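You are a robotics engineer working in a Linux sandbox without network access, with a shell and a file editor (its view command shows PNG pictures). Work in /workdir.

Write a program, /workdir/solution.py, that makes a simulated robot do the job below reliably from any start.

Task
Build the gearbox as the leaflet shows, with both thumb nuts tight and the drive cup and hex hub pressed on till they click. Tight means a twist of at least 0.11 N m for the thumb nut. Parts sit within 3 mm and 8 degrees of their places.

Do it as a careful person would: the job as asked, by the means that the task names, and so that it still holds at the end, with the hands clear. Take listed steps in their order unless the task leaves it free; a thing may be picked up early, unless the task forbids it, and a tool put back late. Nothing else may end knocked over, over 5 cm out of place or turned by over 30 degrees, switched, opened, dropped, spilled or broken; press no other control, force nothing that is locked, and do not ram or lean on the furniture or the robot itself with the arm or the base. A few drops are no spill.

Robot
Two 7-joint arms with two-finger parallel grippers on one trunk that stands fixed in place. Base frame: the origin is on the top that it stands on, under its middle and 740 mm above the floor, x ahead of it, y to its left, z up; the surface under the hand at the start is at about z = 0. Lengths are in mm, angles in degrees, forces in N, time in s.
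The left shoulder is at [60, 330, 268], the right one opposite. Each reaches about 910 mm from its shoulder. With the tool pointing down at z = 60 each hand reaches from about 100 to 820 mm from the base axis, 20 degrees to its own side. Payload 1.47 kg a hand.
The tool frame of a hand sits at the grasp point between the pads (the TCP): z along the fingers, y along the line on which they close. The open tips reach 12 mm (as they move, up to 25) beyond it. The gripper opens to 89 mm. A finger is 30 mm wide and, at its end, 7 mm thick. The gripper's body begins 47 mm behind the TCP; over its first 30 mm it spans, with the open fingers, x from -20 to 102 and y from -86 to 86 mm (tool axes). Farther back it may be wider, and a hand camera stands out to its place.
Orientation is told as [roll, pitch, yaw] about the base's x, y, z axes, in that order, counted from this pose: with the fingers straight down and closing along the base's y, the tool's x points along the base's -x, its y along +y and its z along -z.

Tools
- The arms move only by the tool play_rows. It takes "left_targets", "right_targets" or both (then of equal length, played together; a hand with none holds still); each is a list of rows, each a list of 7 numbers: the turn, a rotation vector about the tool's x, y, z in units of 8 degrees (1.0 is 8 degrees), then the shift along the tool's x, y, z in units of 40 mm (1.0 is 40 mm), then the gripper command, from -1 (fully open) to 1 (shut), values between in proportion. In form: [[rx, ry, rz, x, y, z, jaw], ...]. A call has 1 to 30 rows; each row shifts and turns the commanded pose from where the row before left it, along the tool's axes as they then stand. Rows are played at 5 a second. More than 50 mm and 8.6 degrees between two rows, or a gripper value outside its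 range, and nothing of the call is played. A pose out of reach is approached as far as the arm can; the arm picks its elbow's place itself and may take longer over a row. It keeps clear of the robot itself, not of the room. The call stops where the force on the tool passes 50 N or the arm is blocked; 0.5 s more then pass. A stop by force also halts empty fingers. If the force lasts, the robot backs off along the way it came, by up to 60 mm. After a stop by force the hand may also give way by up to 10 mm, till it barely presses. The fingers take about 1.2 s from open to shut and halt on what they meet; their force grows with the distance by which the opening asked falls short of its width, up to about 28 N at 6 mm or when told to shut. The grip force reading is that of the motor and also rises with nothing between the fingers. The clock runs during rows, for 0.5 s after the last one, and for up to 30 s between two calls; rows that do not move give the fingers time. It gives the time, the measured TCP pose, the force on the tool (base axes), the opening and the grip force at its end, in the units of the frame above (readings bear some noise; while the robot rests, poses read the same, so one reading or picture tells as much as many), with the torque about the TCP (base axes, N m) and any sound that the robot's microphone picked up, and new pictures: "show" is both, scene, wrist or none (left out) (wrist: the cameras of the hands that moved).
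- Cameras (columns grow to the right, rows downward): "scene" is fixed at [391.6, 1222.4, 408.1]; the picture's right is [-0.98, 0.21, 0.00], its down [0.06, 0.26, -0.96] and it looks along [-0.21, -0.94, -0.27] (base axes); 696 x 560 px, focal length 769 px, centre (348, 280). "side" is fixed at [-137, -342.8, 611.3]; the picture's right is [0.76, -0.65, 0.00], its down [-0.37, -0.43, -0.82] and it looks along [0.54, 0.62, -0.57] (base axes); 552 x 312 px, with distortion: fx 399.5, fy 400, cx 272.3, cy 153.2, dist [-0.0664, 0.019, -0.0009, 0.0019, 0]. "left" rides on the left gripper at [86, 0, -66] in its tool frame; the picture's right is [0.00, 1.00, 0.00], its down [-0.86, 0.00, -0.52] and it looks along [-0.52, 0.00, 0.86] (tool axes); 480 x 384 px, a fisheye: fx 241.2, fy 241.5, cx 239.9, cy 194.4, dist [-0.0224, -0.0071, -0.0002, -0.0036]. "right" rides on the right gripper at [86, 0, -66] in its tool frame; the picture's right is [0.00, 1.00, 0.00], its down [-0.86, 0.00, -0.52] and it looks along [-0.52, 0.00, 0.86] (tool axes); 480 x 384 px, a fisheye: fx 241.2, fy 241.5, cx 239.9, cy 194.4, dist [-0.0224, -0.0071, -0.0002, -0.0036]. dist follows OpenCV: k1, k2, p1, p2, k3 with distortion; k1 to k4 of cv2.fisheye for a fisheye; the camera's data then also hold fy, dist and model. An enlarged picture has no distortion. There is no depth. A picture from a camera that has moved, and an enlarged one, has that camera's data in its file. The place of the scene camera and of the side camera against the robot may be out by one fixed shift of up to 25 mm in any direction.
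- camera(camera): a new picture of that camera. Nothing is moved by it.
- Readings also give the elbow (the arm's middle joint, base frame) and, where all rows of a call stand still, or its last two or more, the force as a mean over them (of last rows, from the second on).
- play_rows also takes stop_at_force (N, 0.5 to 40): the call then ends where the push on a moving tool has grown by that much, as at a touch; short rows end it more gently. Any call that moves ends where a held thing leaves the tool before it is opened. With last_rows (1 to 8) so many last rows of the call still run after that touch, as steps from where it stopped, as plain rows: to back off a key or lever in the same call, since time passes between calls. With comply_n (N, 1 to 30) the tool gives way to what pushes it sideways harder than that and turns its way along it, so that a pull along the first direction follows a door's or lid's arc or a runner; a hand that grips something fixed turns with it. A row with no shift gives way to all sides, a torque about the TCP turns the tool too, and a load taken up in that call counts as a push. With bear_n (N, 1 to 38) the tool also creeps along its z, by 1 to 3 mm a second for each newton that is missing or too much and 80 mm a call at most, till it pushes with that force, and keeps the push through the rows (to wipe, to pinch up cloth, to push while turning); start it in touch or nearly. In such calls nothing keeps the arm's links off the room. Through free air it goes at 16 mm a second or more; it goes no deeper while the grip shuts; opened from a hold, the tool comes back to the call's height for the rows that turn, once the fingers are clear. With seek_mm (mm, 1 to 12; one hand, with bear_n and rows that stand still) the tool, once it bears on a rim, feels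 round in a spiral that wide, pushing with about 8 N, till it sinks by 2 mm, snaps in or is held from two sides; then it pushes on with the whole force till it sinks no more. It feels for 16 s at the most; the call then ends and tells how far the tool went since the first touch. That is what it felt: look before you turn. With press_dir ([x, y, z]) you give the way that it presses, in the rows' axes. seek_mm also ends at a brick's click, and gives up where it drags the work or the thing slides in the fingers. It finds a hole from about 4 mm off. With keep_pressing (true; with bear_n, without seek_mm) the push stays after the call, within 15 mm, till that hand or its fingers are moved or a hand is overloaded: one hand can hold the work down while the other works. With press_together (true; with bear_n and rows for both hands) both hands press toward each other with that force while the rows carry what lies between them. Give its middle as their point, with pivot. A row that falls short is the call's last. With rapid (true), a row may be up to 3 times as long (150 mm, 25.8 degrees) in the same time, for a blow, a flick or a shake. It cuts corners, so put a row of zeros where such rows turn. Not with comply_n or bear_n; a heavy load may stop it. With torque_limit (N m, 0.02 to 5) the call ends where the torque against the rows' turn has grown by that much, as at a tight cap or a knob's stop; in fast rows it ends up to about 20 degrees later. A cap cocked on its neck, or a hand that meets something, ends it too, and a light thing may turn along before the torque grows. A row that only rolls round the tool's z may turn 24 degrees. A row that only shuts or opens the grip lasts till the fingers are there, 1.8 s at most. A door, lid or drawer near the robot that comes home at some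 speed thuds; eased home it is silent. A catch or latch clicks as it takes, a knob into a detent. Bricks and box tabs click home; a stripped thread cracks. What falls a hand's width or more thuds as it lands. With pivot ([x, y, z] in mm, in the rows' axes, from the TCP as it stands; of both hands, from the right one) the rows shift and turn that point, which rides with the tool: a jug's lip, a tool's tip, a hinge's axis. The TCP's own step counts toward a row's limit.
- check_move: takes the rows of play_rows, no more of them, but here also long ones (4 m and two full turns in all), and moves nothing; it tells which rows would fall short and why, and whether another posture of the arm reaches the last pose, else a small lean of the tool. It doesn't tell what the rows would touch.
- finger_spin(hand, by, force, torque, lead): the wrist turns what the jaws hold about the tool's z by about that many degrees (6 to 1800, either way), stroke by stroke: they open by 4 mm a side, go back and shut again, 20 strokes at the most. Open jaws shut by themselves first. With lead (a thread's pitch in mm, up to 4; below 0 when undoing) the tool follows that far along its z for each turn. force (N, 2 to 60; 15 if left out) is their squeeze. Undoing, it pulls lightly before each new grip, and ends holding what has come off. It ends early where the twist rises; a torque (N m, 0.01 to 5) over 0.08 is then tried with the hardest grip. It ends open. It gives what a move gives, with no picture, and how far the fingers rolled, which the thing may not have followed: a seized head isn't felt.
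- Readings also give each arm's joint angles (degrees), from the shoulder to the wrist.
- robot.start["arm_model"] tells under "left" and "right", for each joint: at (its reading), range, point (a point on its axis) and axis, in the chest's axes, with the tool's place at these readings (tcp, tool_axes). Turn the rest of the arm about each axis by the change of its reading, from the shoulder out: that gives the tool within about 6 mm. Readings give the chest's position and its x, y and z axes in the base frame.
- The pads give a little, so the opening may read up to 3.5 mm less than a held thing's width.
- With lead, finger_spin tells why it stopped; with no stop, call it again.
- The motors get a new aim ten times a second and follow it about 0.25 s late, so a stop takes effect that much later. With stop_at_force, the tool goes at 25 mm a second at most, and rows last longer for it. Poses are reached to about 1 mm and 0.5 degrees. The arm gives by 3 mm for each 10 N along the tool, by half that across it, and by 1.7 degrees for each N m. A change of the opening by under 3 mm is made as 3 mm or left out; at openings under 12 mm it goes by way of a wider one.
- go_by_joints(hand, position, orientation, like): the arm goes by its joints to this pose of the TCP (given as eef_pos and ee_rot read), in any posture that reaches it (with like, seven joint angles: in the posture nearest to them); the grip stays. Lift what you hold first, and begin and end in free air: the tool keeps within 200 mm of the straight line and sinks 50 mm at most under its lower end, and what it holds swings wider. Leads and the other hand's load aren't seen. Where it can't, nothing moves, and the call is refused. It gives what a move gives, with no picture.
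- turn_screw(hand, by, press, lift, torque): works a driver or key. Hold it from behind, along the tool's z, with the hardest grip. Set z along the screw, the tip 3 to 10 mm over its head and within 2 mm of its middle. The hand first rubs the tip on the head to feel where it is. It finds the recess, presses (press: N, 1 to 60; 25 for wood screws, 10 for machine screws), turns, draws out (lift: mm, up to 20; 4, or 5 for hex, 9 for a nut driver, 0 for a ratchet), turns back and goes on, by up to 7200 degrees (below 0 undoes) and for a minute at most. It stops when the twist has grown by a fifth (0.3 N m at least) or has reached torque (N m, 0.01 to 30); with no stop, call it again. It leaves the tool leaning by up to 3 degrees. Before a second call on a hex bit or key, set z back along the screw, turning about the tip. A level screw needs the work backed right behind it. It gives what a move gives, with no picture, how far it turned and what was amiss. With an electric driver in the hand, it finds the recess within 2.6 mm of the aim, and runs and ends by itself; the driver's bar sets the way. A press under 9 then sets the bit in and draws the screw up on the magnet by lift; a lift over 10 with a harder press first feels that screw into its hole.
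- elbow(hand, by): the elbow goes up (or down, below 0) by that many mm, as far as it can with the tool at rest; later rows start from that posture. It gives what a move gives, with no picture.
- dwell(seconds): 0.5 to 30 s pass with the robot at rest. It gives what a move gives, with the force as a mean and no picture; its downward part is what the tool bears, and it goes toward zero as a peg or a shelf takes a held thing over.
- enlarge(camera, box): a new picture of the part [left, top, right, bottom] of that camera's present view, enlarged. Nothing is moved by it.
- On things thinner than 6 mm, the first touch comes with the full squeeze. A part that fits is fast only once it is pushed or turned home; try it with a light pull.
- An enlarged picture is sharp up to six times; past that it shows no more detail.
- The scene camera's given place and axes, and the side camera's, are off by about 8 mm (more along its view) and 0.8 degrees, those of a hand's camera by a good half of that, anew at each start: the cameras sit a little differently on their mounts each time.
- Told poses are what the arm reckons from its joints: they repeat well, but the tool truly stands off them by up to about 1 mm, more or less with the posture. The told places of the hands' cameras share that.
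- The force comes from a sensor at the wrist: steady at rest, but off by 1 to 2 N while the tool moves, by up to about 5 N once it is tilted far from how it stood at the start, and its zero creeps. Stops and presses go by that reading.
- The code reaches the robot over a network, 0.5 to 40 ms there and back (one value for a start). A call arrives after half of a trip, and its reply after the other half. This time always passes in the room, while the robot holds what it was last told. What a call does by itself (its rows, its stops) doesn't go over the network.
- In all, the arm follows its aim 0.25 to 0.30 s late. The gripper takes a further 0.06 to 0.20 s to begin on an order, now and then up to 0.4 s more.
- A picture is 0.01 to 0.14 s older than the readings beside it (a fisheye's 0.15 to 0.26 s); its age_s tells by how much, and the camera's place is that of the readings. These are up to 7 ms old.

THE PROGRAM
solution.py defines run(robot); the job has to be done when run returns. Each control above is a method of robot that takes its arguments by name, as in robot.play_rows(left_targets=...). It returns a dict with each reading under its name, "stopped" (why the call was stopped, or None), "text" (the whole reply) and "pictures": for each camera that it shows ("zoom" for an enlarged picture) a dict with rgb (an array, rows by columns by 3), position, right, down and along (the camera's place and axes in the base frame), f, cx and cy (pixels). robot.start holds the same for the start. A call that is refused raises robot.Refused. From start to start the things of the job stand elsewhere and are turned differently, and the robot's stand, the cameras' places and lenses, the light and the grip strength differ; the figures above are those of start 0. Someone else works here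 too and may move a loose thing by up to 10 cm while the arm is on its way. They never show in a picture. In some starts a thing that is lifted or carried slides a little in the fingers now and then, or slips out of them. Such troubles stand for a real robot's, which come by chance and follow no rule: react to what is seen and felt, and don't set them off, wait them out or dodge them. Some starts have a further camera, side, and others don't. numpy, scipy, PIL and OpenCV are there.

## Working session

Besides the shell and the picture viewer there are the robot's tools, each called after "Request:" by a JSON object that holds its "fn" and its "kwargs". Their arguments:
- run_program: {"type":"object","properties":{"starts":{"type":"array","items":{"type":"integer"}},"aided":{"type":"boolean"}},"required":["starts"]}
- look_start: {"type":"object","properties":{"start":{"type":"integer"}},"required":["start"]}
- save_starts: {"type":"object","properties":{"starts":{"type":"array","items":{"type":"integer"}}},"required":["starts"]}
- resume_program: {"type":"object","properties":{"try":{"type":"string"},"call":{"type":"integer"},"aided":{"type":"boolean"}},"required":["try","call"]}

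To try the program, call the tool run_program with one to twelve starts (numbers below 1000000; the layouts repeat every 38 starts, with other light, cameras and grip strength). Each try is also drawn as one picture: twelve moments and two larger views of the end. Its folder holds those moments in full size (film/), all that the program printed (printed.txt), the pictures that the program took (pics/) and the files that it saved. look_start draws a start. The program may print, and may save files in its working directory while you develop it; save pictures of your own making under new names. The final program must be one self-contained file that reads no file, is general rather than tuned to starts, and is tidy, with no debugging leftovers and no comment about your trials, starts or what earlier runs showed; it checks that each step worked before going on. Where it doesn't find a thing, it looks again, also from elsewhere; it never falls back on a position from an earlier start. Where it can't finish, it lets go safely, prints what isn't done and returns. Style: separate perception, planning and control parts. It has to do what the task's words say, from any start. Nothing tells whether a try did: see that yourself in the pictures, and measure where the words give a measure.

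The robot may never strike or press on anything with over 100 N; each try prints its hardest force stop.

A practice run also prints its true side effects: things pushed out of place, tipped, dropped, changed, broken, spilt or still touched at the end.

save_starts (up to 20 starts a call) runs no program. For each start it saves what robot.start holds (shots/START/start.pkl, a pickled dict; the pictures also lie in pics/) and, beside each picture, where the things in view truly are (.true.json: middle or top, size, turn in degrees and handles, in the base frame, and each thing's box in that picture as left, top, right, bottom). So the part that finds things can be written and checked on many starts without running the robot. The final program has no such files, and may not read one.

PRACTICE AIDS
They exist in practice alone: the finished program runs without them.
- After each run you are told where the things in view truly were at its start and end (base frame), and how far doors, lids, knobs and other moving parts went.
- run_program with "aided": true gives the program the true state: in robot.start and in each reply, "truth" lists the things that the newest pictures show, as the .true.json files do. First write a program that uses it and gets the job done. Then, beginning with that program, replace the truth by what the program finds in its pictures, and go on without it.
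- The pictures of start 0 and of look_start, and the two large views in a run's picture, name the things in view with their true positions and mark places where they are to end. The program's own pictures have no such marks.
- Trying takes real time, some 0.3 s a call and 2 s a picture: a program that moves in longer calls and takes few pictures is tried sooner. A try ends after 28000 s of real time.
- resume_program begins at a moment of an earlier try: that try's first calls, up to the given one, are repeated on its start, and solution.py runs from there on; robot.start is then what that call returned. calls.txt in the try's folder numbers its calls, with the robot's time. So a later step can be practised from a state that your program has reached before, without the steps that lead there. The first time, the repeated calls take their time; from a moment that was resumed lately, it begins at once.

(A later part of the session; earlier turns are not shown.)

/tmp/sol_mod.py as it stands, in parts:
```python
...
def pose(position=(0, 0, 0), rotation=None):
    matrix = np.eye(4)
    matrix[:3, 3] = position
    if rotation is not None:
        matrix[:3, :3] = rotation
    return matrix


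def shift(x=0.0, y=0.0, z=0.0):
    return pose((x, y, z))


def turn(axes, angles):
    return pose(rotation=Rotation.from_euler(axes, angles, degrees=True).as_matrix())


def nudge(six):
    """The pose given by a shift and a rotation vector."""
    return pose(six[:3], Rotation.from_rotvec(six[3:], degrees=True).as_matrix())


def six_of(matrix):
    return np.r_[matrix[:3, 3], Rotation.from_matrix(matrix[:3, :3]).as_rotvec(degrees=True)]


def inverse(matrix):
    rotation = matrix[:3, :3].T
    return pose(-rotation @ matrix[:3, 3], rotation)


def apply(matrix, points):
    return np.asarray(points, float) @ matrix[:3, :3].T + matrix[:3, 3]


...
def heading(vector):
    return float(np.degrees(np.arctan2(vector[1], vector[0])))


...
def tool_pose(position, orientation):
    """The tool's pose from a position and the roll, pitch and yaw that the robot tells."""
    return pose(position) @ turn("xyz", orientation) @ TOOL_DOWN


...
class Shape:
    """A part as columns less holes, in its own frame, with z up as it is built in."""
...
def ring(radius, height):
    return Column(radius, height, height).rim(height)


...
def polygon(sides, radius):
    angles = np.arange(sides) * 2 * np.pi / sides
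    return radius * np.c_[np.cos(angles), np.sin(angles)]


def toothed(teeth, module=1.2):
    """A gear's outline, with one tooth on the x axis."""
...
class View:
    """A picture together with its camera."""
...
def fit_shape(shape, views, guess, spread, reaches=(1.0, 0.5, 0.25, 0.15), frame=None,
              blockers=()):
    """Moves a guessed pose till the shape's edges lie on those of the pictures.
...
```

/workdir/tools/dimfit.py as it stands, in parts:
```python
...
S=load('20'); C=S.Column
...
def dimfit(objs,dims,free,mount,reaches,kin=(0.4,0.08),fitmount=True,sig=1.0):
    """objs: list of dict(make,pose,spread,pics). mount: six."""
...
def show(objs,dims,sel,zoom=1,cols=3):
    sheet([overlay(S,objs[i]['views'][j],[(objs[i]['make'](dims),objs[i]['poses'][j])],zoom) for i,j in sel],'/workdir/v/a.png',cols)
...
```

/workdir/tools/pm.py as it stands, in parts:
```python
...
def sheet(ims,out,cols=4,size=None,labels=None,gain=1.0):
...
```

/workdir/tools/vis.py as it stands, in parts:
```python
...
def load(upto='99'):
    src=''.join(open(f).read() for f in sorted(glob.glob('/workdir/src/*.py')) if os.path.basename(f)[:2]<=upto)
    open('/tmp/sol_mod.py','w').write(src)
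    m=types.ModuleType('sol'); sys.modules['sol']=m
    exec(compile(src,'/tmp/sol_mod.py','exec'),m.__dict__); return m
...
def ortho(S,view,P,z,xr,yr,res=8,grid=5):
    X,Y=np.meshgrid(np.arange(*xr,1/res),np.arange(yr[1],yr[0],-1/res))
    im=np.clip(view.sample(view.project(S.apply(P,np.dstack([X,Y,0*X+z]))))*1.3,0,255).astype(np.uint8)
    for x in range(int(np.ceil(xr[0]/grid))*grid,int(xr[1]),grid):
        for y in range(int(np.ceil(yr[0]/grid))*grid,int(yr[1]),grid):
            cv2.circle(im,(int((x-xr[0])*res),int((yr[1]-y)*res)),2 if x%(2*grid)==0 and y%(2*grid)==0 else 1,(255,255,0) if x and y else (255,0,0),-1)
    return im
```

View /workdir/v/b.png

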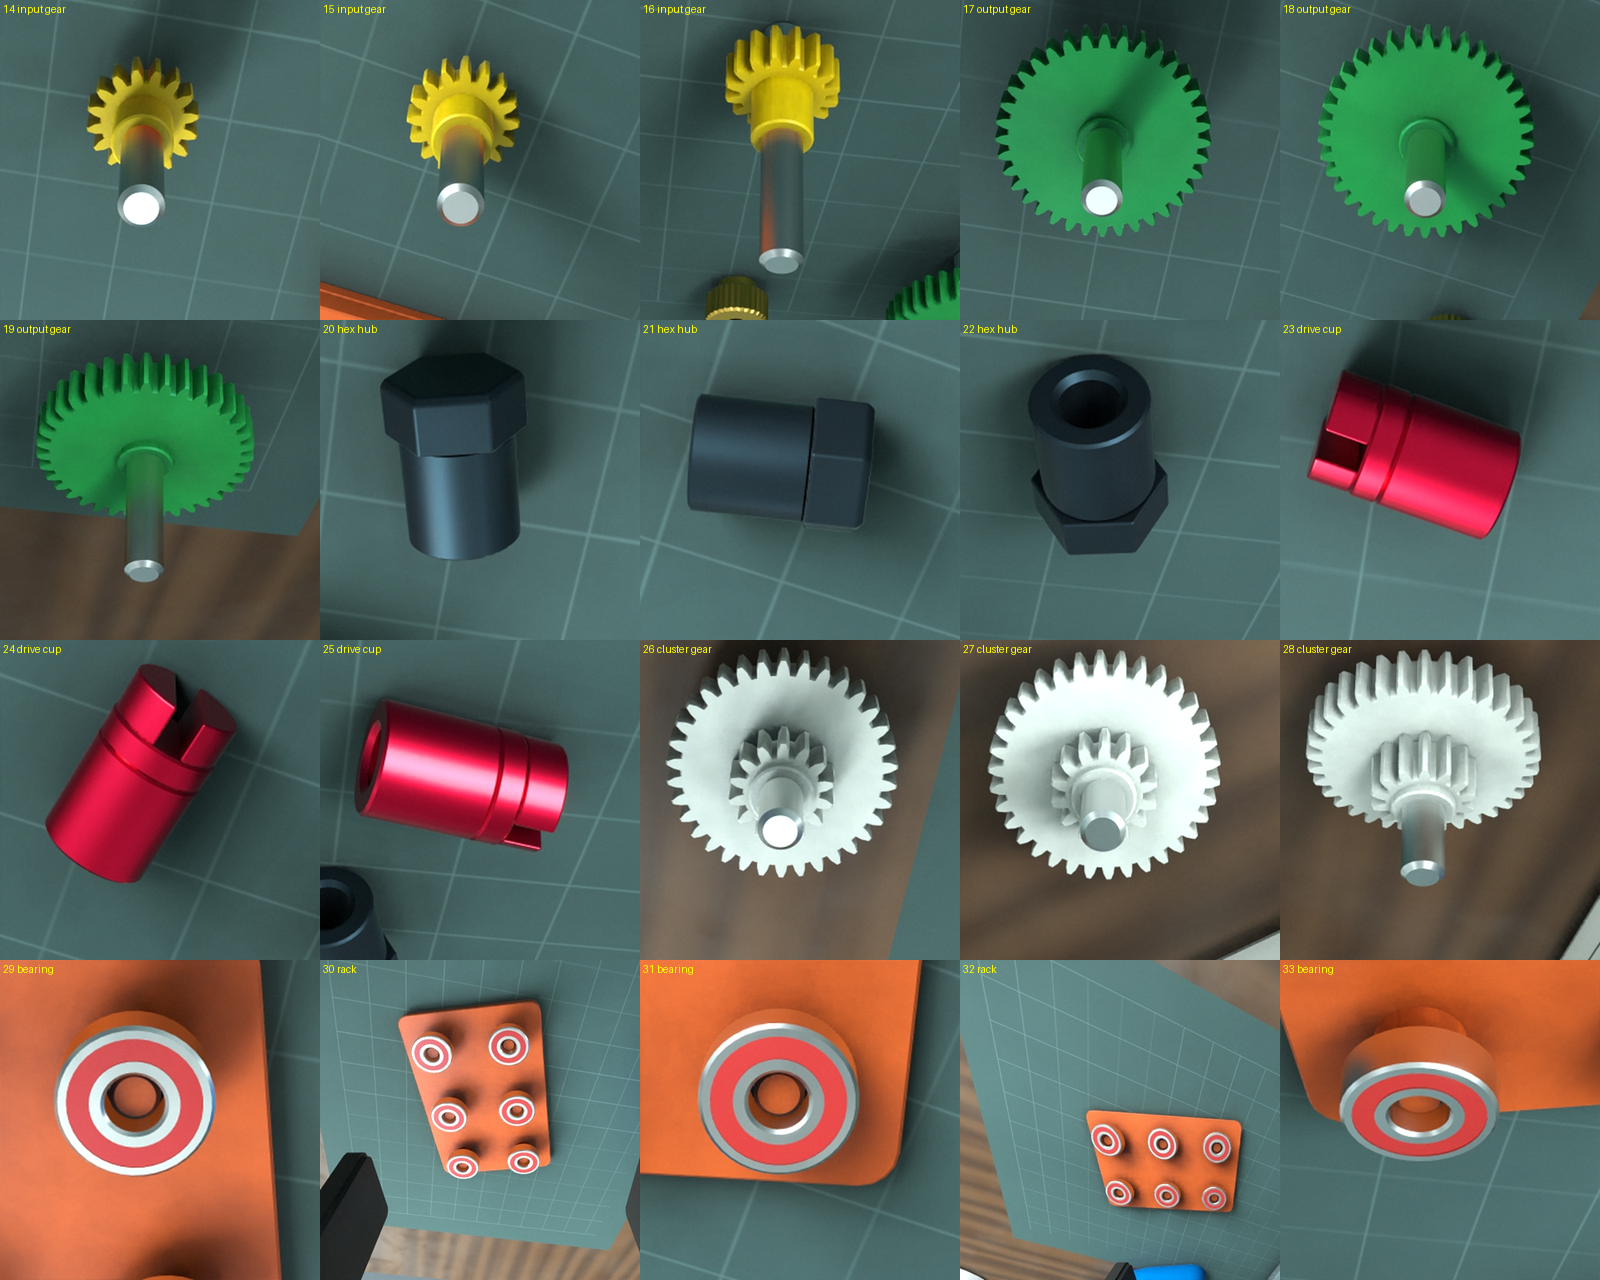

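View /workdir/v/a.png

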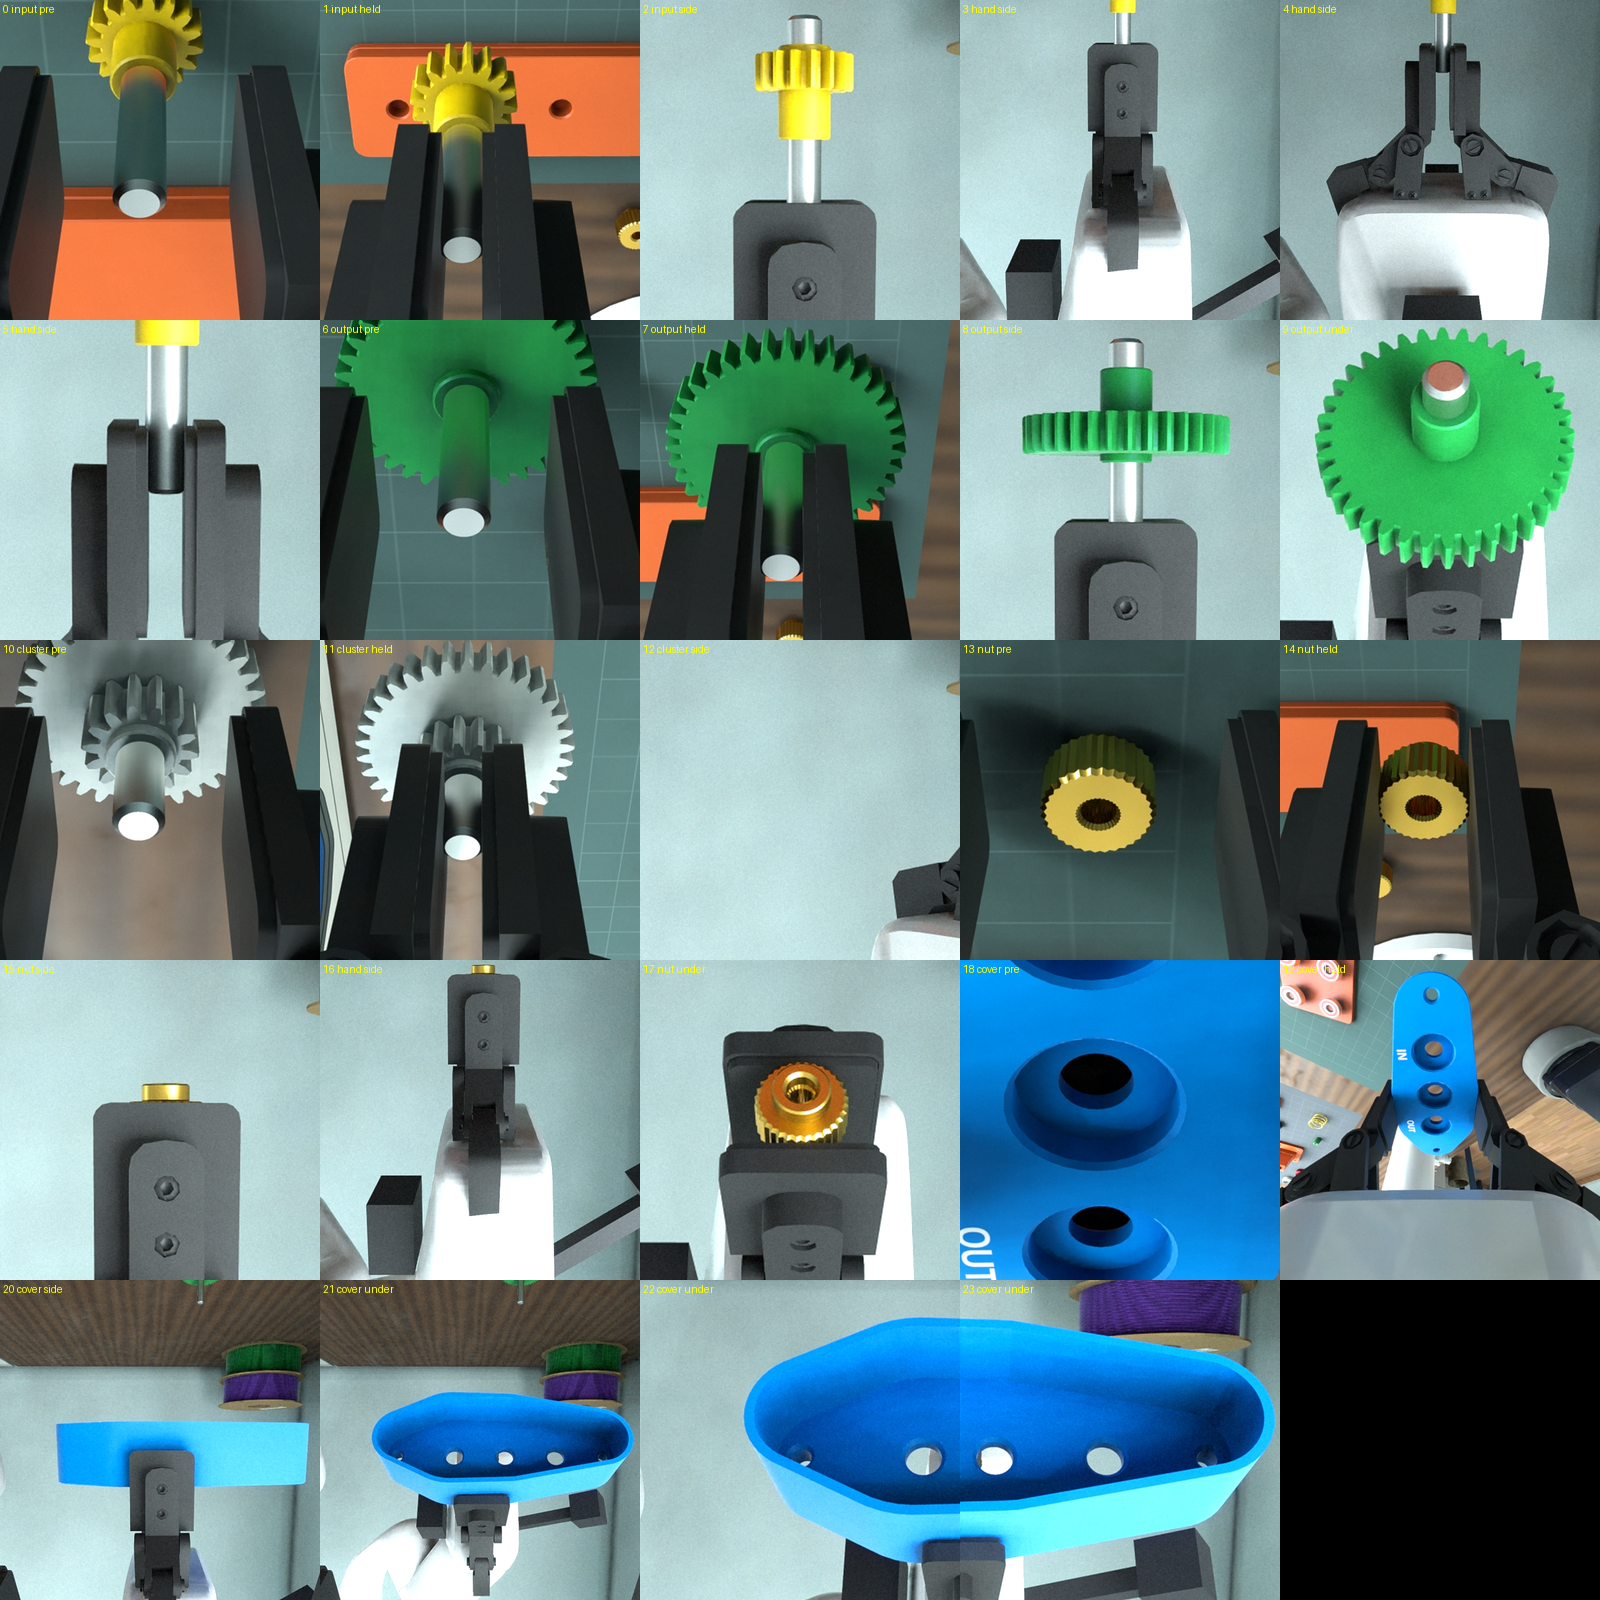

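```bash
cd /workdir && cp /tmp/d1.pkl tools/d1.pkl && cat > /tmp/f2.py <<'EOF'
import sys; sys.path.insert(0,'/workdir/tools')
from dimfit import *
P=pickle.load(open('runs/007_start9/pics.pkl','rb')); Q=pickle.load(open('runs/008_start9/pics.pkl','rb'))
d1,mount=pickle.load(open('tools/d1.pkl','rb'))
def inp(d,n=16): return S.Shape('i',[C(d['ar'],0,d['iL'],(d['ab'],d['ab'])),C(d['hr'],d['h0'],d['h1'],(0,0)),C(S.toothed(n,d['m']),d['a0'],d['a1'])])
def out(d,n=38): return S.Shape('o',[C(d['ar'],0,d['oL'],(d['ab'],d['ab'])),C(d['hr'],d['h0'],d['h1'],(0,0)),C(S.toothed(n,d['m']),d['b0'],d['b1'])])
def clu(d,n=36,k=14): return S.Shape('c',[C(d['ar'],0,d['cL'],(d['ab'],d['ab'])),C(d['hr'],d['h0'],d['h1'],(0,0)),C(S.toothed(n,d['m']),d['a0'],d['a1']),C(S.apply(S.turn('z',d['ph']),np.c_[S.toothed(k,d['m']),np.zeros(6*k)])[:,:2],d['a1'],d['c1'])])
dims=dict(ar=4,iL=55,oL=55,cL=42,ab=1,hr=6,h0=6,h1=28,a0=8,a1=16,b0=17,b1=26,c1=26,m=1.2,ph=0)
M=S.nudge(mount)
for name,mk,idx,xy,ns in (('in',inp,(14,15,16),(325,-223),(15,16,17)),('out',out,(17,18,19),(389,-299),(36,37,38,39)),('clu',clu,(26,27,28),(478,-115),(35,36,37))):
    for i in idx[:1]:
      v=S.View(P[i],M)
      for n in ns:
        sh=mk(dims,n); best=max((S.fit_shape(sh,[v],S.pose([*xy,0])@S.turn('z',a),[2,2,.5,.2,.2,5]) for a in np.arange(4)*90/n),key=lambda f:f.score)
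        print(name,n,round(best.score,3),S.six_of(best.pose).round(2))
EOF
python /tmp/f2.py
```

```text
in 15 0.499 [ 3.2513e+02 -2.2349e+02 -3.0000e-02 -2.0000e-02  1.0000e-02  7.0000e-02]
in 16 0.617 [ 3.2511e+02 -2.2342e+02 -7.0000e-02  3.0000e-02  2.0000e-02  1.6540e+01]
in 17 0.488 [ 3.2513e+02 -2.2350e+02 -4.0000e-02 -2.0000e-02  1.0000e-02  1.7700e+00]
out 36 0.436 [ 3.8923e+02 -3.0014e+02  2.0000e-02 -5.0000e-02 -1.0000e-02  7.8800e+00]
out 37 0.396 [ 3.8918e+02 -2.9997e+02 -6.0000e-02  4.0000e-02  1.0000e-02  5.2900e+00]
out 38 0.319 [ 3.8922e+02 -3.0005e+02 -5.0000e-02 -1.0000e-02 -1.0000e-02  6.7900e+00]
out 39 0.237 [ 3.8900e+02 -2.9889e+02  1.0000e-02 -0.0000e+00  0.0000e+00  2.3900e+00]
clu 35 0.298 [ 4.7821e+02 -1.1552e+02 -4.0000e-02  1.0000e-02 -1.0000e-02  7.6400e+00]
clu 36 0.276 [ 4.7819e+02 -1.1552e+02 -4.0000e-02  0.0000e+00  0.0000e+00  5.0900e+00]
clu 37 0.248 [ 4.7818e+02 -1.1553e+02 -4.0000e-02 -1.0000e-02  1.0000e-02  4.5300e+00]
```

```bash
cd /workdir && cat > /tmp/f3.py <<'EOF'
exec(open('/tmp/f2.py').read().split('for name,mk')[0])
ims=[]
for i,xy,z,r in ((14,(325.1,-223.45),16,14),(17,(389.2,-300.1),25.5,26),(26,(478.2,-115.5),16,26),(26,(478.2,-115.5),26,14)):
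    v=S.View(P[i],M); ims.append(ortho(S,v,S.pose([*xy,0]),z,(-r,r),(-r,r),res=380/r,grid=50))
sheet(ims,'v/a.png',2)
EOF
python /tmp/f3.py
```

```text
(no output)
```

View /workdir/v/a.png

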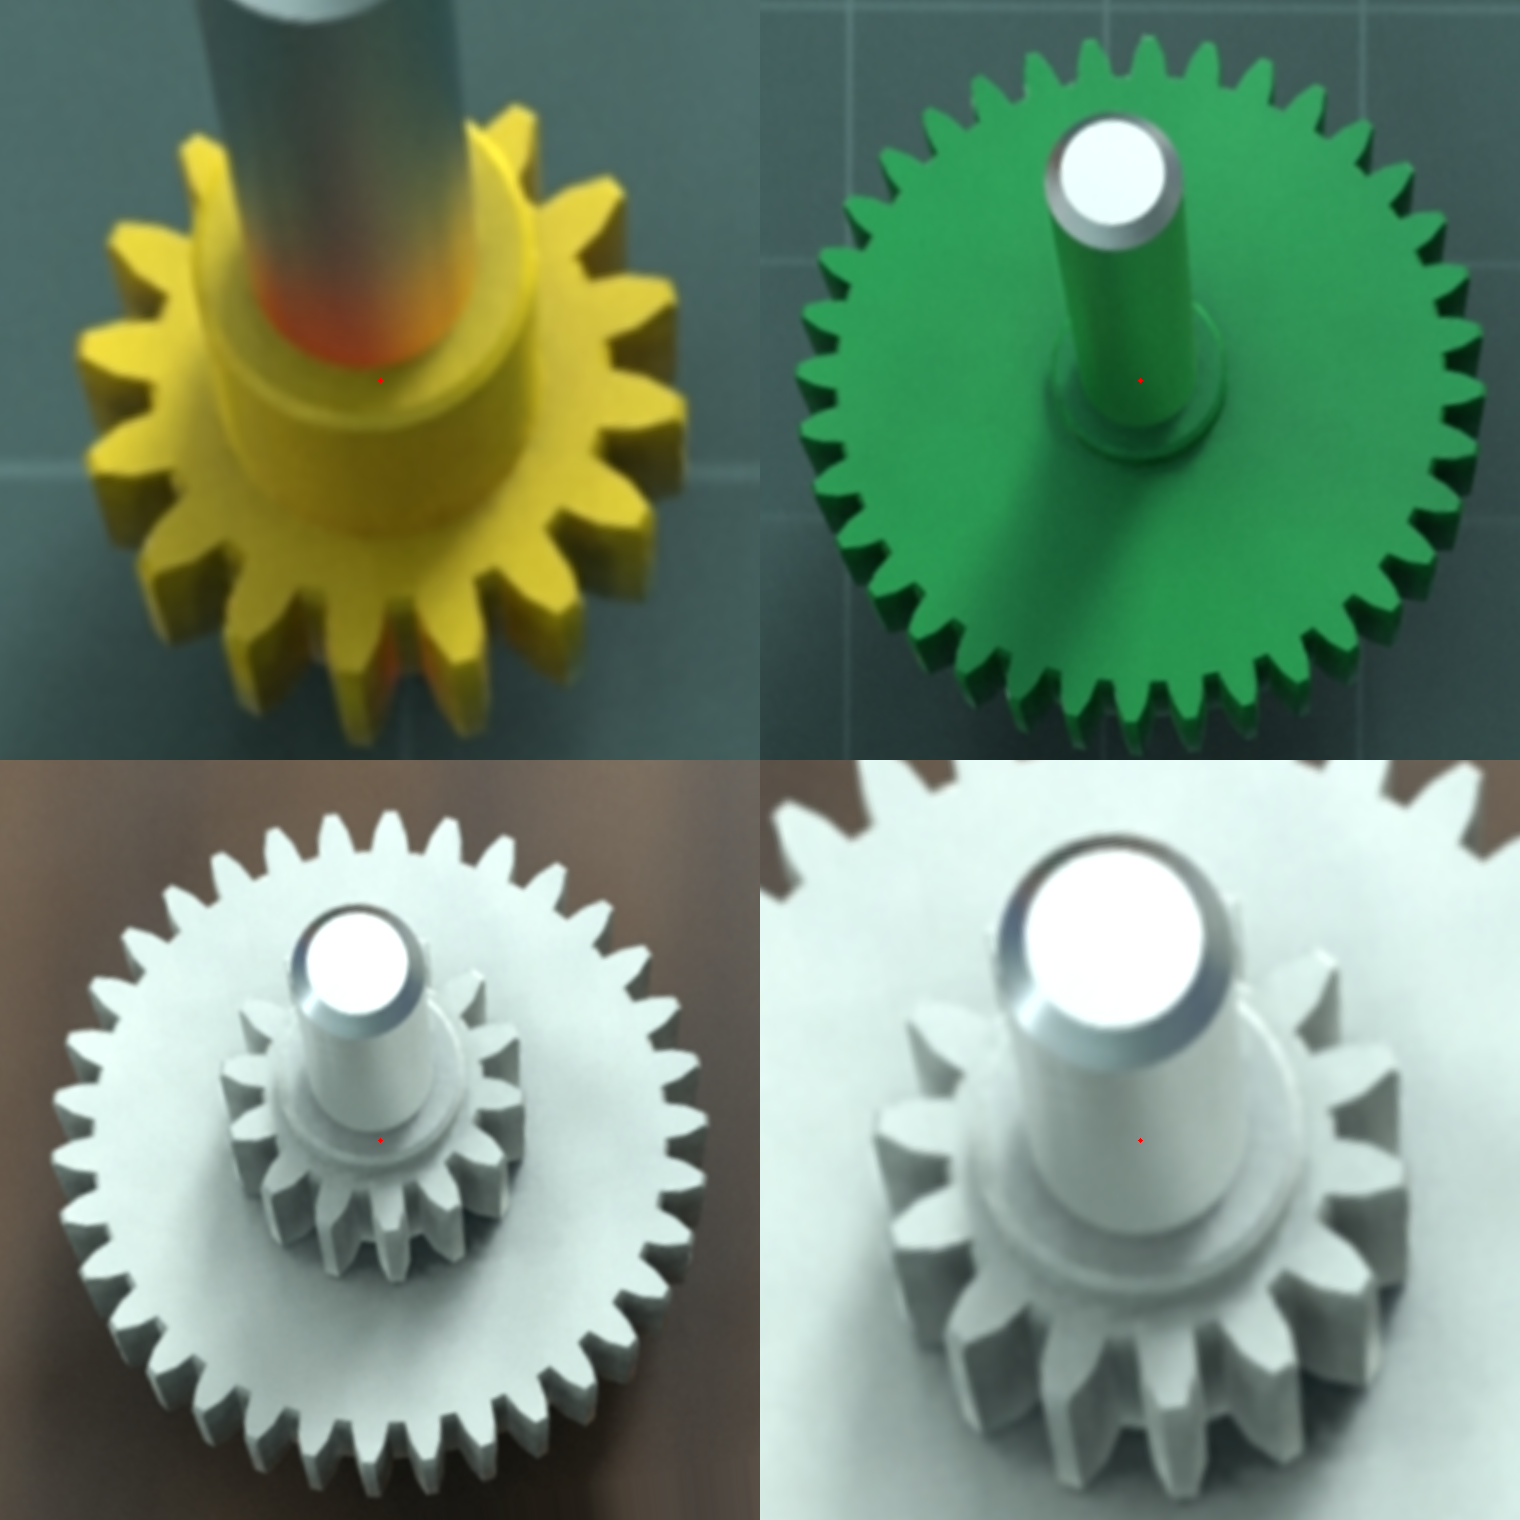

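```bash
cd /workdir && cat > /tmp/f4.py <<'EOF'
import sys; sys.path.insert(0,'/workdir/tools')
from dimfit import *
np.set_printoptions(suppress=True,precision=2,linewidth=200)
P=pickle.load(open('runs/007_start9/pics.pkl','rb')); Q=pickle.load(open('runs/008_start9/pics.pkl','rb'))
d1,mount=pickle.load(open('tools/d1.pkl','rb'))
def toothed(teeth,d,ph=0):
    module=1.25;pitch = teeth * module / 2
    flank = [(pitch - d['de'] * module, d['w0']), (pitch, d['w1']), (pitch + d['ad']*module, d['w2'])]
    tooth = [(r, -w) for r, w in flank] + [(r, w) for r, w in flank[::-1]]
    polar = np.array([(r, np.radians(ph)+2 * np.pi * k / teeth + w * module / r) for k in range(teeth) for r, w in tooth])
    return polar[:, :1] * np.c_[np.cos(polar[:, 1]), np.sin(polar[:, 1])]
def inp(d): return S.Shape('i',[C(d['ar'],0,d['iL'],(d['ab'],d['ab'])),C(d['hr'],d['h0'],d['h1'],(0,0)),C(toothed(16,d),d['a0'],d['a1'])])
def out(d): return S.Shape('o',[C(d['ar'],0,d['oL'],(d['ab'],d['ab'])),C(d['hr'],d['h0'],d['h1'],(0,0)),C(toothed(36,d),d['b0'],d['b1'])])
def clu(d): return S.Shape('c',[C(d['ar'],0,d['cL'],(d['ab'],d['ab'])),C(d['hr'],d['h0'],d['h1'],(0,0)),C(toothed(34,d),d['a0'],d['a1']),C(toothed(14,d,d['ph']),d['a1'],d['c1'])])
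dims=dict(ar=4,iL=55,oL=55,cL=42,ab=1,hr=6,h0=6,h1=28,a0=8,a1=16,b0=17,b1=26,c1=26,ph=0,de=1.25,ad=1,w0=.92,w1=.72,w2=.3)
M=S.nudge(mount); objs=[]
for name,mk,idx,xy,n in (('in',inp,(14,15,16),(325,-223),16),('out',out,(17,18,19),(389,-299.5),36),('clu',clu,(26,27,28),(478,-115),34)):
    v=[S.View(P[i],M) for i in idx]
    if name=='clu':
        sh=S.Shape('c',[C(4,0,42,(1,1)),C(toothed(34,dims),8,16)])
    else: sh=mk(dims)
    best=max((S.fit_shape(sh,v,S.pose([*xy,0])@S.turn('z',a),[2,2,.5,.2,.2,5]) for a in np.arange(4)*90/n),key=lambda f:f.score)
    print(name,n,round(best.score,3),S.six_of(best.pose))
    if name=='clu':
        for k in range(17):
            f=S.fit_shape(clu(dims),v[:1],best.pose@S.turn('z',k*360/34),[.3,.3,.3,.1,.1,.1],reaches=(.3,.15)); print(k,round(f.score,3))
            if k==0 or f.score>bb.score: bb=f
        best=bb
    objs.append(dict(make=mk,pose=best.pose,spread=[1,1,.05,.05,.05,3],pics=[P[i] for i in idx]))
free=[k for k in dims if k not in('h0',)]
dims,_=dimfit(objs,dims,free,mount,(.6,.4,.3,.2,.15,.12),fitmount=False,kin=(.25,.03))
print({k:round(float(v),2) for k,v in dims.items()}); print([o['scores'] for o in objs]); print([o['err'] for o in objs])
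show(objs,dims,[(i,j) for i in range(3) for j in (0,2)],1)
EOF
python /tmp/f4.py
```

```text
in 16 0.487 [ 324.78 -223.01   -0.57    0.04    0.07   16.72]
out 36 0.529 [ 389.14 -299.52   -0.97    0.08   -0.02   -1.56]
clu 34 0.639 [ 478.13 -115.15   -0.43    0.05   -0.06    3.34]
0 0.592
1 0.592
2 0.6
3 0.587
4 0.637
5 0.589
6 0.587
7 0.585
8 0.586
9 0.634
10 0.611
11 0.621
12 0.591
13 0.588
14 0.619
15 0.596
16 0.628
{'ar': 4.0, 'iL': 54.68, 'oL': 55.42, 'cL': 41.71, 'ab': 1.01, 'hr': 6.02, 'h0': 6.0, 'h1': 27.46, 'a0': 8.15, 'a1': 16.12, 'b0': 17.92, 'b1': 25.85, 'c1': 25.21, 'ph': -0.21, 'de': 1.33, 'ad': 0.87, 'w0': 1.34, 'w1': 0.45, 'w2': 0.6}
[[0.63, 0.59, 0.61], [0.65, 0.61, 0.62], [0.54, 0.51, 0.56]]
[array([[ 0.23, -0.  , -0.  ,  0.  ,  0.  ,  0.  ],
       [-0.09, -0.01,  0.06, -0.  , -0.  ,  0.  ],
       [-0.13,  0.02, -0.1 ,  0.  , -0.01, -0.  ]]), array([[ 0.01, -0.11, -0.06,  0.  ,  0.  , -0.  ],
       [-0.04,  0.1 ,  0.04, -0.  ,  0.  ,  0.  ],
       [ 0.03,  0.01, -0.05,  0.  , -0.01,  0.  ]]), array([[ 0.02, -0.  ,  0.04,  0.  ,  0.  , -0.  ],
       [ 0.02, -0.02,  0.05,  0.  ,  0.  ,  0.  ],
       [-0.03,  0.02, -0.09,  0.  , -0.  ,  0.  ]])]
```

View /workdir/v/a.png

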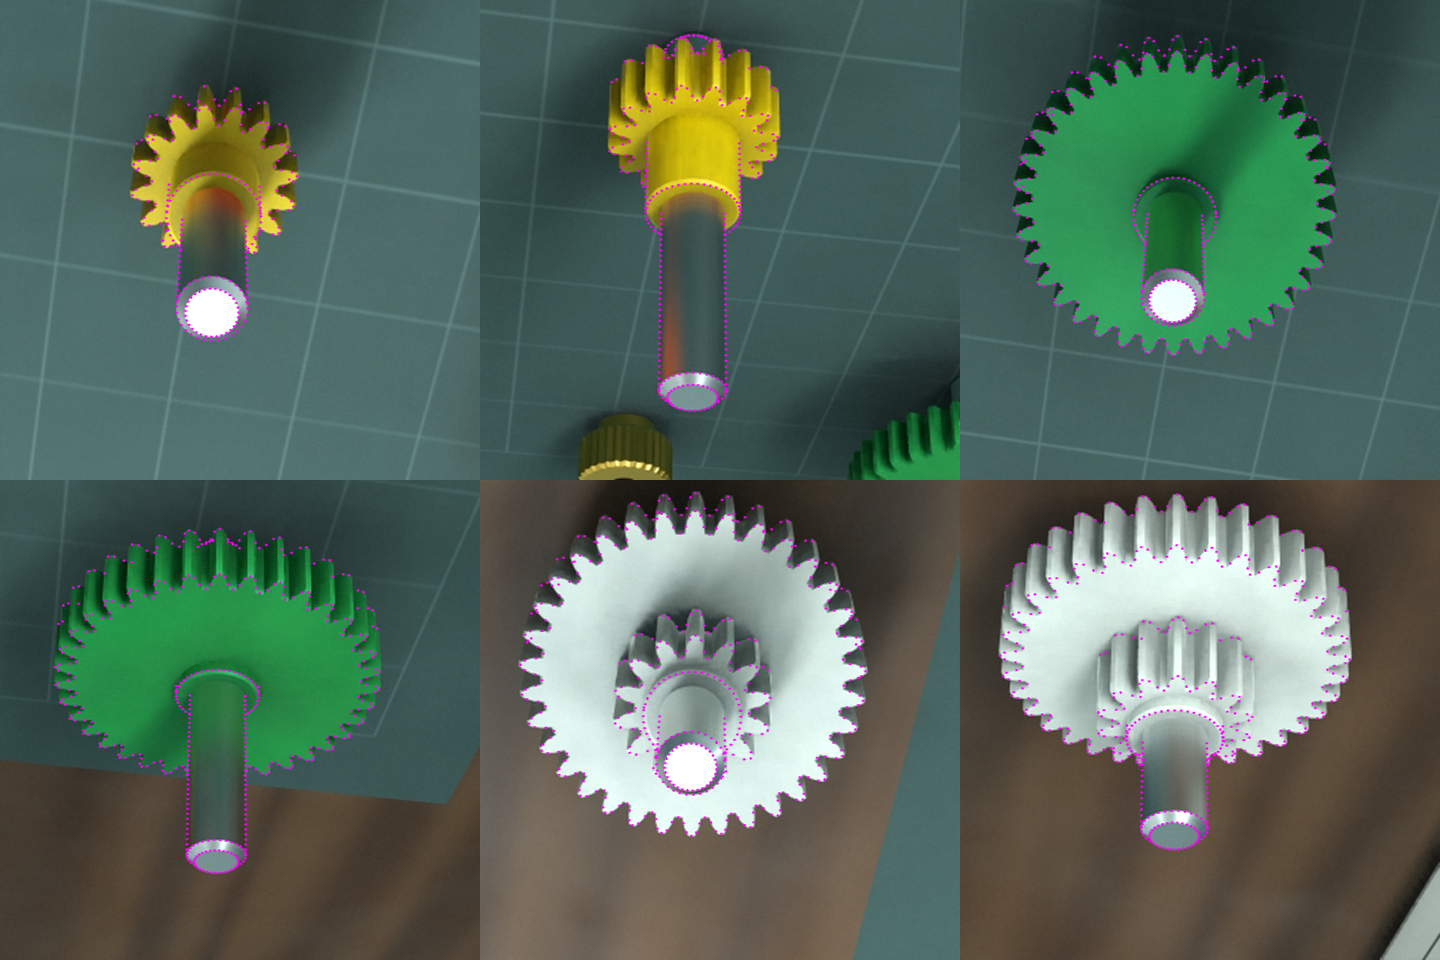

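```bash
cd /workdir && cat > /tmp/f5.py <<'EOF'
exec(open('/tmp/f4.py').read().split('for name,mk')[0])
dims.update(h1=27,a0=7.6,a1=15.6,b0=17,b1=25,c1=25,iL=54.5,oL=54.5,cL=41.5,h0=6,ad=.95)
for name,mk,idx,xy,n in (('in',inp,(14,15,16),(325,-223),16),('out',out,(17,18,19),(389,-299.5),36),('clu',clu,(26,27,28),(478,-115),34)):
    v=[S.View(P[i],M) for i in idx]
    a={'in':16.7,'out':-1.56,'clu':3.34+4*360/34}[name]
    best=S.fit_shape(mk(dims),v,S.pose([*xy,0])@S.turn('z',a),[2,2,.01,.2,.2,5])
    objs.append(dict(make=mk,pose=S.pose([*best.pose[:2,3],0])@S.turn('z',S.heading(best.pose[:3,0])),spread=[1,1,.02,.05,.05,3],pics=[P[i] for i in idx]))
for mk,i,n in ((inp,2,16),(out,8,36),(out,9,36)):
    v=S.View(Q[i]); T=S.tool_pose(Q[i]['read']['right_eef_pos'],Q[i]['read']['right_ee_rot'])
    best=max((S.fit_shape(mk(dims),[v],S.pose([dx,0,dz])@T@S.shift(z=24.7+41)@S.turn('x',180)@S.turn('z',a),[4,8,4,2,2,5],reaches=(3,2,1,.5,.25,.15)) for a in np.arange(3)*120/n for dx in (-3,0,3) for dz in (-3,0,3)),key=lambda f:f.score)
    print(best.score)
    objs.append(dict(make=mk,pose=S.nudge(np.zeros(6))@v.told@M@S.inverse(v.told)@best.pose,spread=[3,3,3,1,1,3],pics=[Q[i]]))
free=[k for k in dims if k not in('w0','w1','w2','de','ad')]
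dims,_=dimfit(objs,dims,free,mount,(.8,.6,.4,.3,.2,.15,.12),fitmount=False,kin=(.25,.03))
print({k:round(float(v),2) for k,v in dims.items()}); print([o['scores'] for o in objs]); print([o['err'] for o in objs])
show(objs,dims,[(0,2),(1,2),(2,2),(3,0),(4,0),(5,0)],1)
EOF
python /tmp/f5.py
```

```text
0.4440067698973594
0.5811206481171431
0.7051859793195434
{'ar': 4.0, 'iL': 54.32, 'oL': 54.39, 'cL': 41.35, 'ab': 1.01, 'hr': 6.02, 'h0': 5.9, 'h1': 26.36, 'a0': 7.72, 'a1': 15.74, 'b0': 16.75, 'b1': 24.81, 'c1': 24.75, 'ph': -0.04, 'de': 1.25, 'ad': 0.95, 'w0': 0.92, 'w1': 0.72, 'w2': 0.3}
[[0.84, 0.8, 0.7], [0.81, 0.77, 0.71], [0.77, 0.74, 0.66], [0.43], [0.59], [0.67]]
[array([[ 0.21, -0.11, -0.04,  0.  ,  0.01,  0.  ],
       [-0.04, -0.  ,  0.03,  0.  ,  0.  ,  0.  ],
       [-0.17,  0.11, -0.24,  0.  , -0.01, -0.  ]]), array([[ 0.02, -0.07, -0.08,  0.  ,  0.  ,  0.  ],
       [-0.07,  0.12, -0.01,  0.  , -0.  ,  0.  ],
       [ 0.05, -0.05, -0.04,  0.  , -0.01, -0.  ]]), array([[ 0.03, -0.05,  0.01,  0.  ,  0.  ,  0.  ],
       [ 0.  , -0.  ,  0.04,  0.  , -0.  , -0.  ],
       [-0.04,  0.05, -0.15,  0.  , -0.  , -0.  ]]), array([[ 0.,  0.,  0.,  0., -0., -0.]]), array([[-0.,  0.,  0.,  0., -0., -0.]]), array([[ 0.,  0.,  0., -0.,  0., -0.]])]
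```

View /workdir/v/a.png

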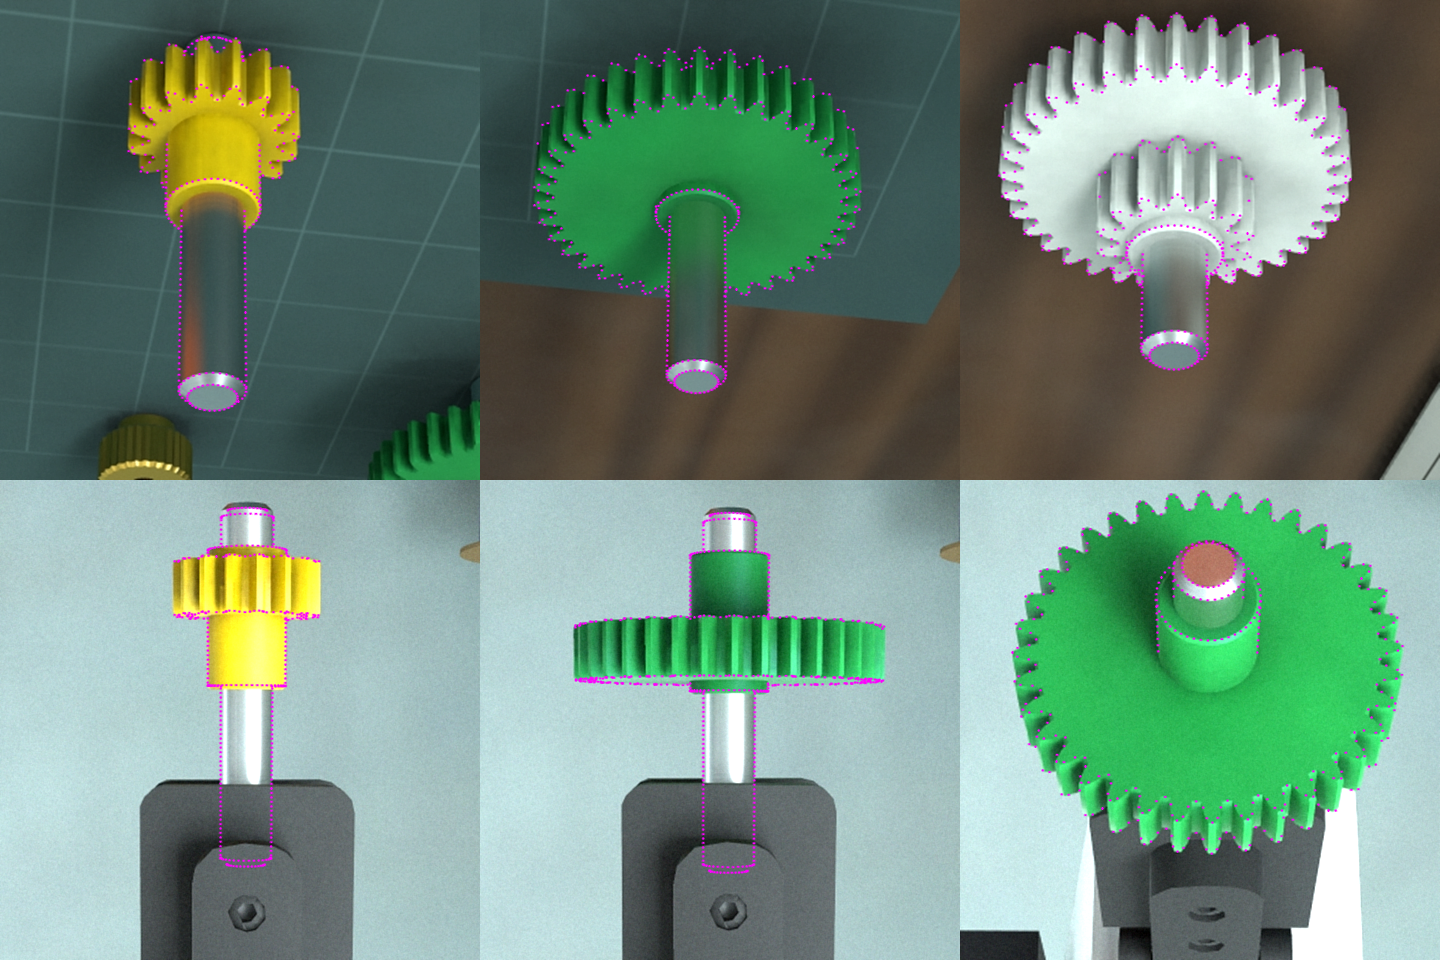

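```bash
cd /workdir && cat > /tmp/f6.py <<'EOF'
import sys; sys.path.insert(0,'/workdir/tools')
from dimfit import *
np.set_printoptions(suppress=True,precision=2,linewidth=200)
P=pickle.load(open('runs/007_start9/pics.pkl','rb')); Q=pickle.load(open('runs/008_start9/pics.pkl','rb'))
d1,mount=pickle.load(open('tools/d1.pkl','rb')); M=S.nudge(mount)
def box(a,b): return [(-a,-b),(a,-b),(a,b),(-a,b)]
def bear(d): return S.Shape('b',[C(d['Br'],0,7,(d['Bb'],d['Bb']))],[C(d['Bh'],0,7,(d['Bc'],d['Bc']))],[S.ring(r,z) for r in (d['s0'],d['s1']) for z in (0,7)])
def cup(d): return S.Shape('c',[C(d['Cr'],0,d['CL'],(d['Cb'],d['Cb']))],[C(d['Ch'],0,12,(d['Cc'],0)),C(box(d['Cw'],7.7),d['Cs'],27,drawn=True)],[S.ring(d['Cr'],d['g0']),S.ring(d['Cr'],d['g1'])])
def hub(d): return S.Shape('h',[C(d['Hr'],0,d['H1'],(d['Hb'],0)),C(S.polygon(6,d['Hx']),d['H1'],d['HL'],(d['He'],d['He']))],[C(d['Hh'],0,12,(d['Hc'],0))])
dims=dict(Br=11,Bb=.7,Bh=4,Bc=.7,s0=6.3,s1=9.6,Cr=8,CL=26,Cb=.5,Ch=4.1,Cc=.9,Cw=1.7,Cs=20,g0=16,g1=19.5,Hr=7.8,H1=16,Hb=.5,Hx=9.8,HL=24,He=.4,Hh=4.1,Hc=1)
objs=[]
v=[S.View(P[i],M) for i in (29,31,33)]
best=max((S.fit_shape(bear(dims),v,S.pose([*xy,12.4]),[2,2,1,1,1,.01],reaches=(2,1,.5,.25)) for xy in ((301,124),(313,84),(325,44),(341,136),(353,96),(365,56))),key=lambda f:f.score); print(best.score,S.six_of(best.pose))
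objs.append(dict(make=bear,pose=best.pose,spread=[1,1,1,1,1,.01],pics=[P[i] for i in (29,31,33)]))
for mk,idx,c,L in ((cup,(23,24,25),(380,-44,7.4),26),(hub,(20,21,22),(367,-92,7.6),24)):
    v=[S.View(P[i],M) for i in idx]; sh=mk(dims); best=None
    for yaw in range(0,360,20):
        for roll in ((0,45,90,135) if mk is cup else (0,30)):
            g=S.pose(c)@S.turn('z',yaw)@S.turn('y',90)@S.turn('z',roll)@S.shift(z=-L/2)
            f=S.fit_shape(sh,v[:2],g,[2,2,.5,8,8,8],reaches=(2,1,.4))
            if best is None or f.score>best.score: best=f
    print(best.score,best.pose)
    objs.append(dict(make=mk,pose=best.pose,spread=[1,1,1,5,5,5],pics=[P[i] for i in idx]))
dims,_=dimfit(objs,dims,list(dims),mount,(.8,.6,.4,.3,.2,.15,.12),fitmount=False,kin=(.25,.03))
print({k:round(float(v),2) for k,v in dims.items()}); print([o['scores'] for o in objs]); print([o['poses'][0] for o in objs])
show(objs,dims,[(i,j) for i in range(3) for j in range(3)],1)
EOF
python /tmp/f6.py
```

```text
0.6349494005947933 [325.39  43.58  12.04   0.02   0.09  -0.  ]
0.7550375014377114 [[ -0.02   0.2    0.98 367.96]
 [  0.     0.98  -0.2  -41.68]
 [ -1.     0.    -0.02   7.31]
 [  0.     0.     0.     1.  ]]
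0.8576091624413155 [[  0.49   0.84   0.23 364.14]
 [  0.1    0.21  -0.97 -80.79]
 [ -0.87   0.5    0.02   7.3 ]
 [  0.     0.     0.     1.  ]]
{'Br': 11.01, 'Bb': 0.49, 'Bh': 3.99, 'Bc': 0.69, 's0': 6.24, 's1': 9.36, 'Cr': 7.89, 'CL': 26.0, 'Cb': 0.32, 'Ch': 4.14, 'Cc': 0.91, 'Cw': 1.81, 'Cs': 19.77, 'g0': 16.43, 'g1': 19.66, 'Hr': 7.9, 'H1': 15.94, 'Hb': 0.34, 'Hx': 9.71, 'HL': 23.89, 'He': 0.51, 'Hh': 4.13, 'Hc': 0.93}
[[0.98, 0.96, 0.92], [0.62, 0.63, 0.75], [0.79, 0.82, 0.65]]
[array([[  1.  ,  -0.  ,  -0.  , 325.65],
       [  0.  ,   1.  ,  -0.  ,  43.38],
       [  0.  ,   0.  ,   1.  ,  11.99],
       [  0.  ,   0.  ,   0.  ,   1.  ]]), array([[  0.01,   0.2 ,   0.98, 368.02],
       [  0.01,   0.98,  -0.2 , -41.69],
       [ -1.  ,   0.01,   0.  ,   7.2 ],
       [  0.  ,   0.  ,   0.  ,   1.  ]]), array([[  0.49,   0.84,   0.23, 364.34],
       [  0.1 ,   0.22,  -0.97, -80.95],
       [ -0.87,   0.5 ,   0.03,   7.31],
       [  0.  ,   0.  ,   0.  ,   1.  ]])]
```

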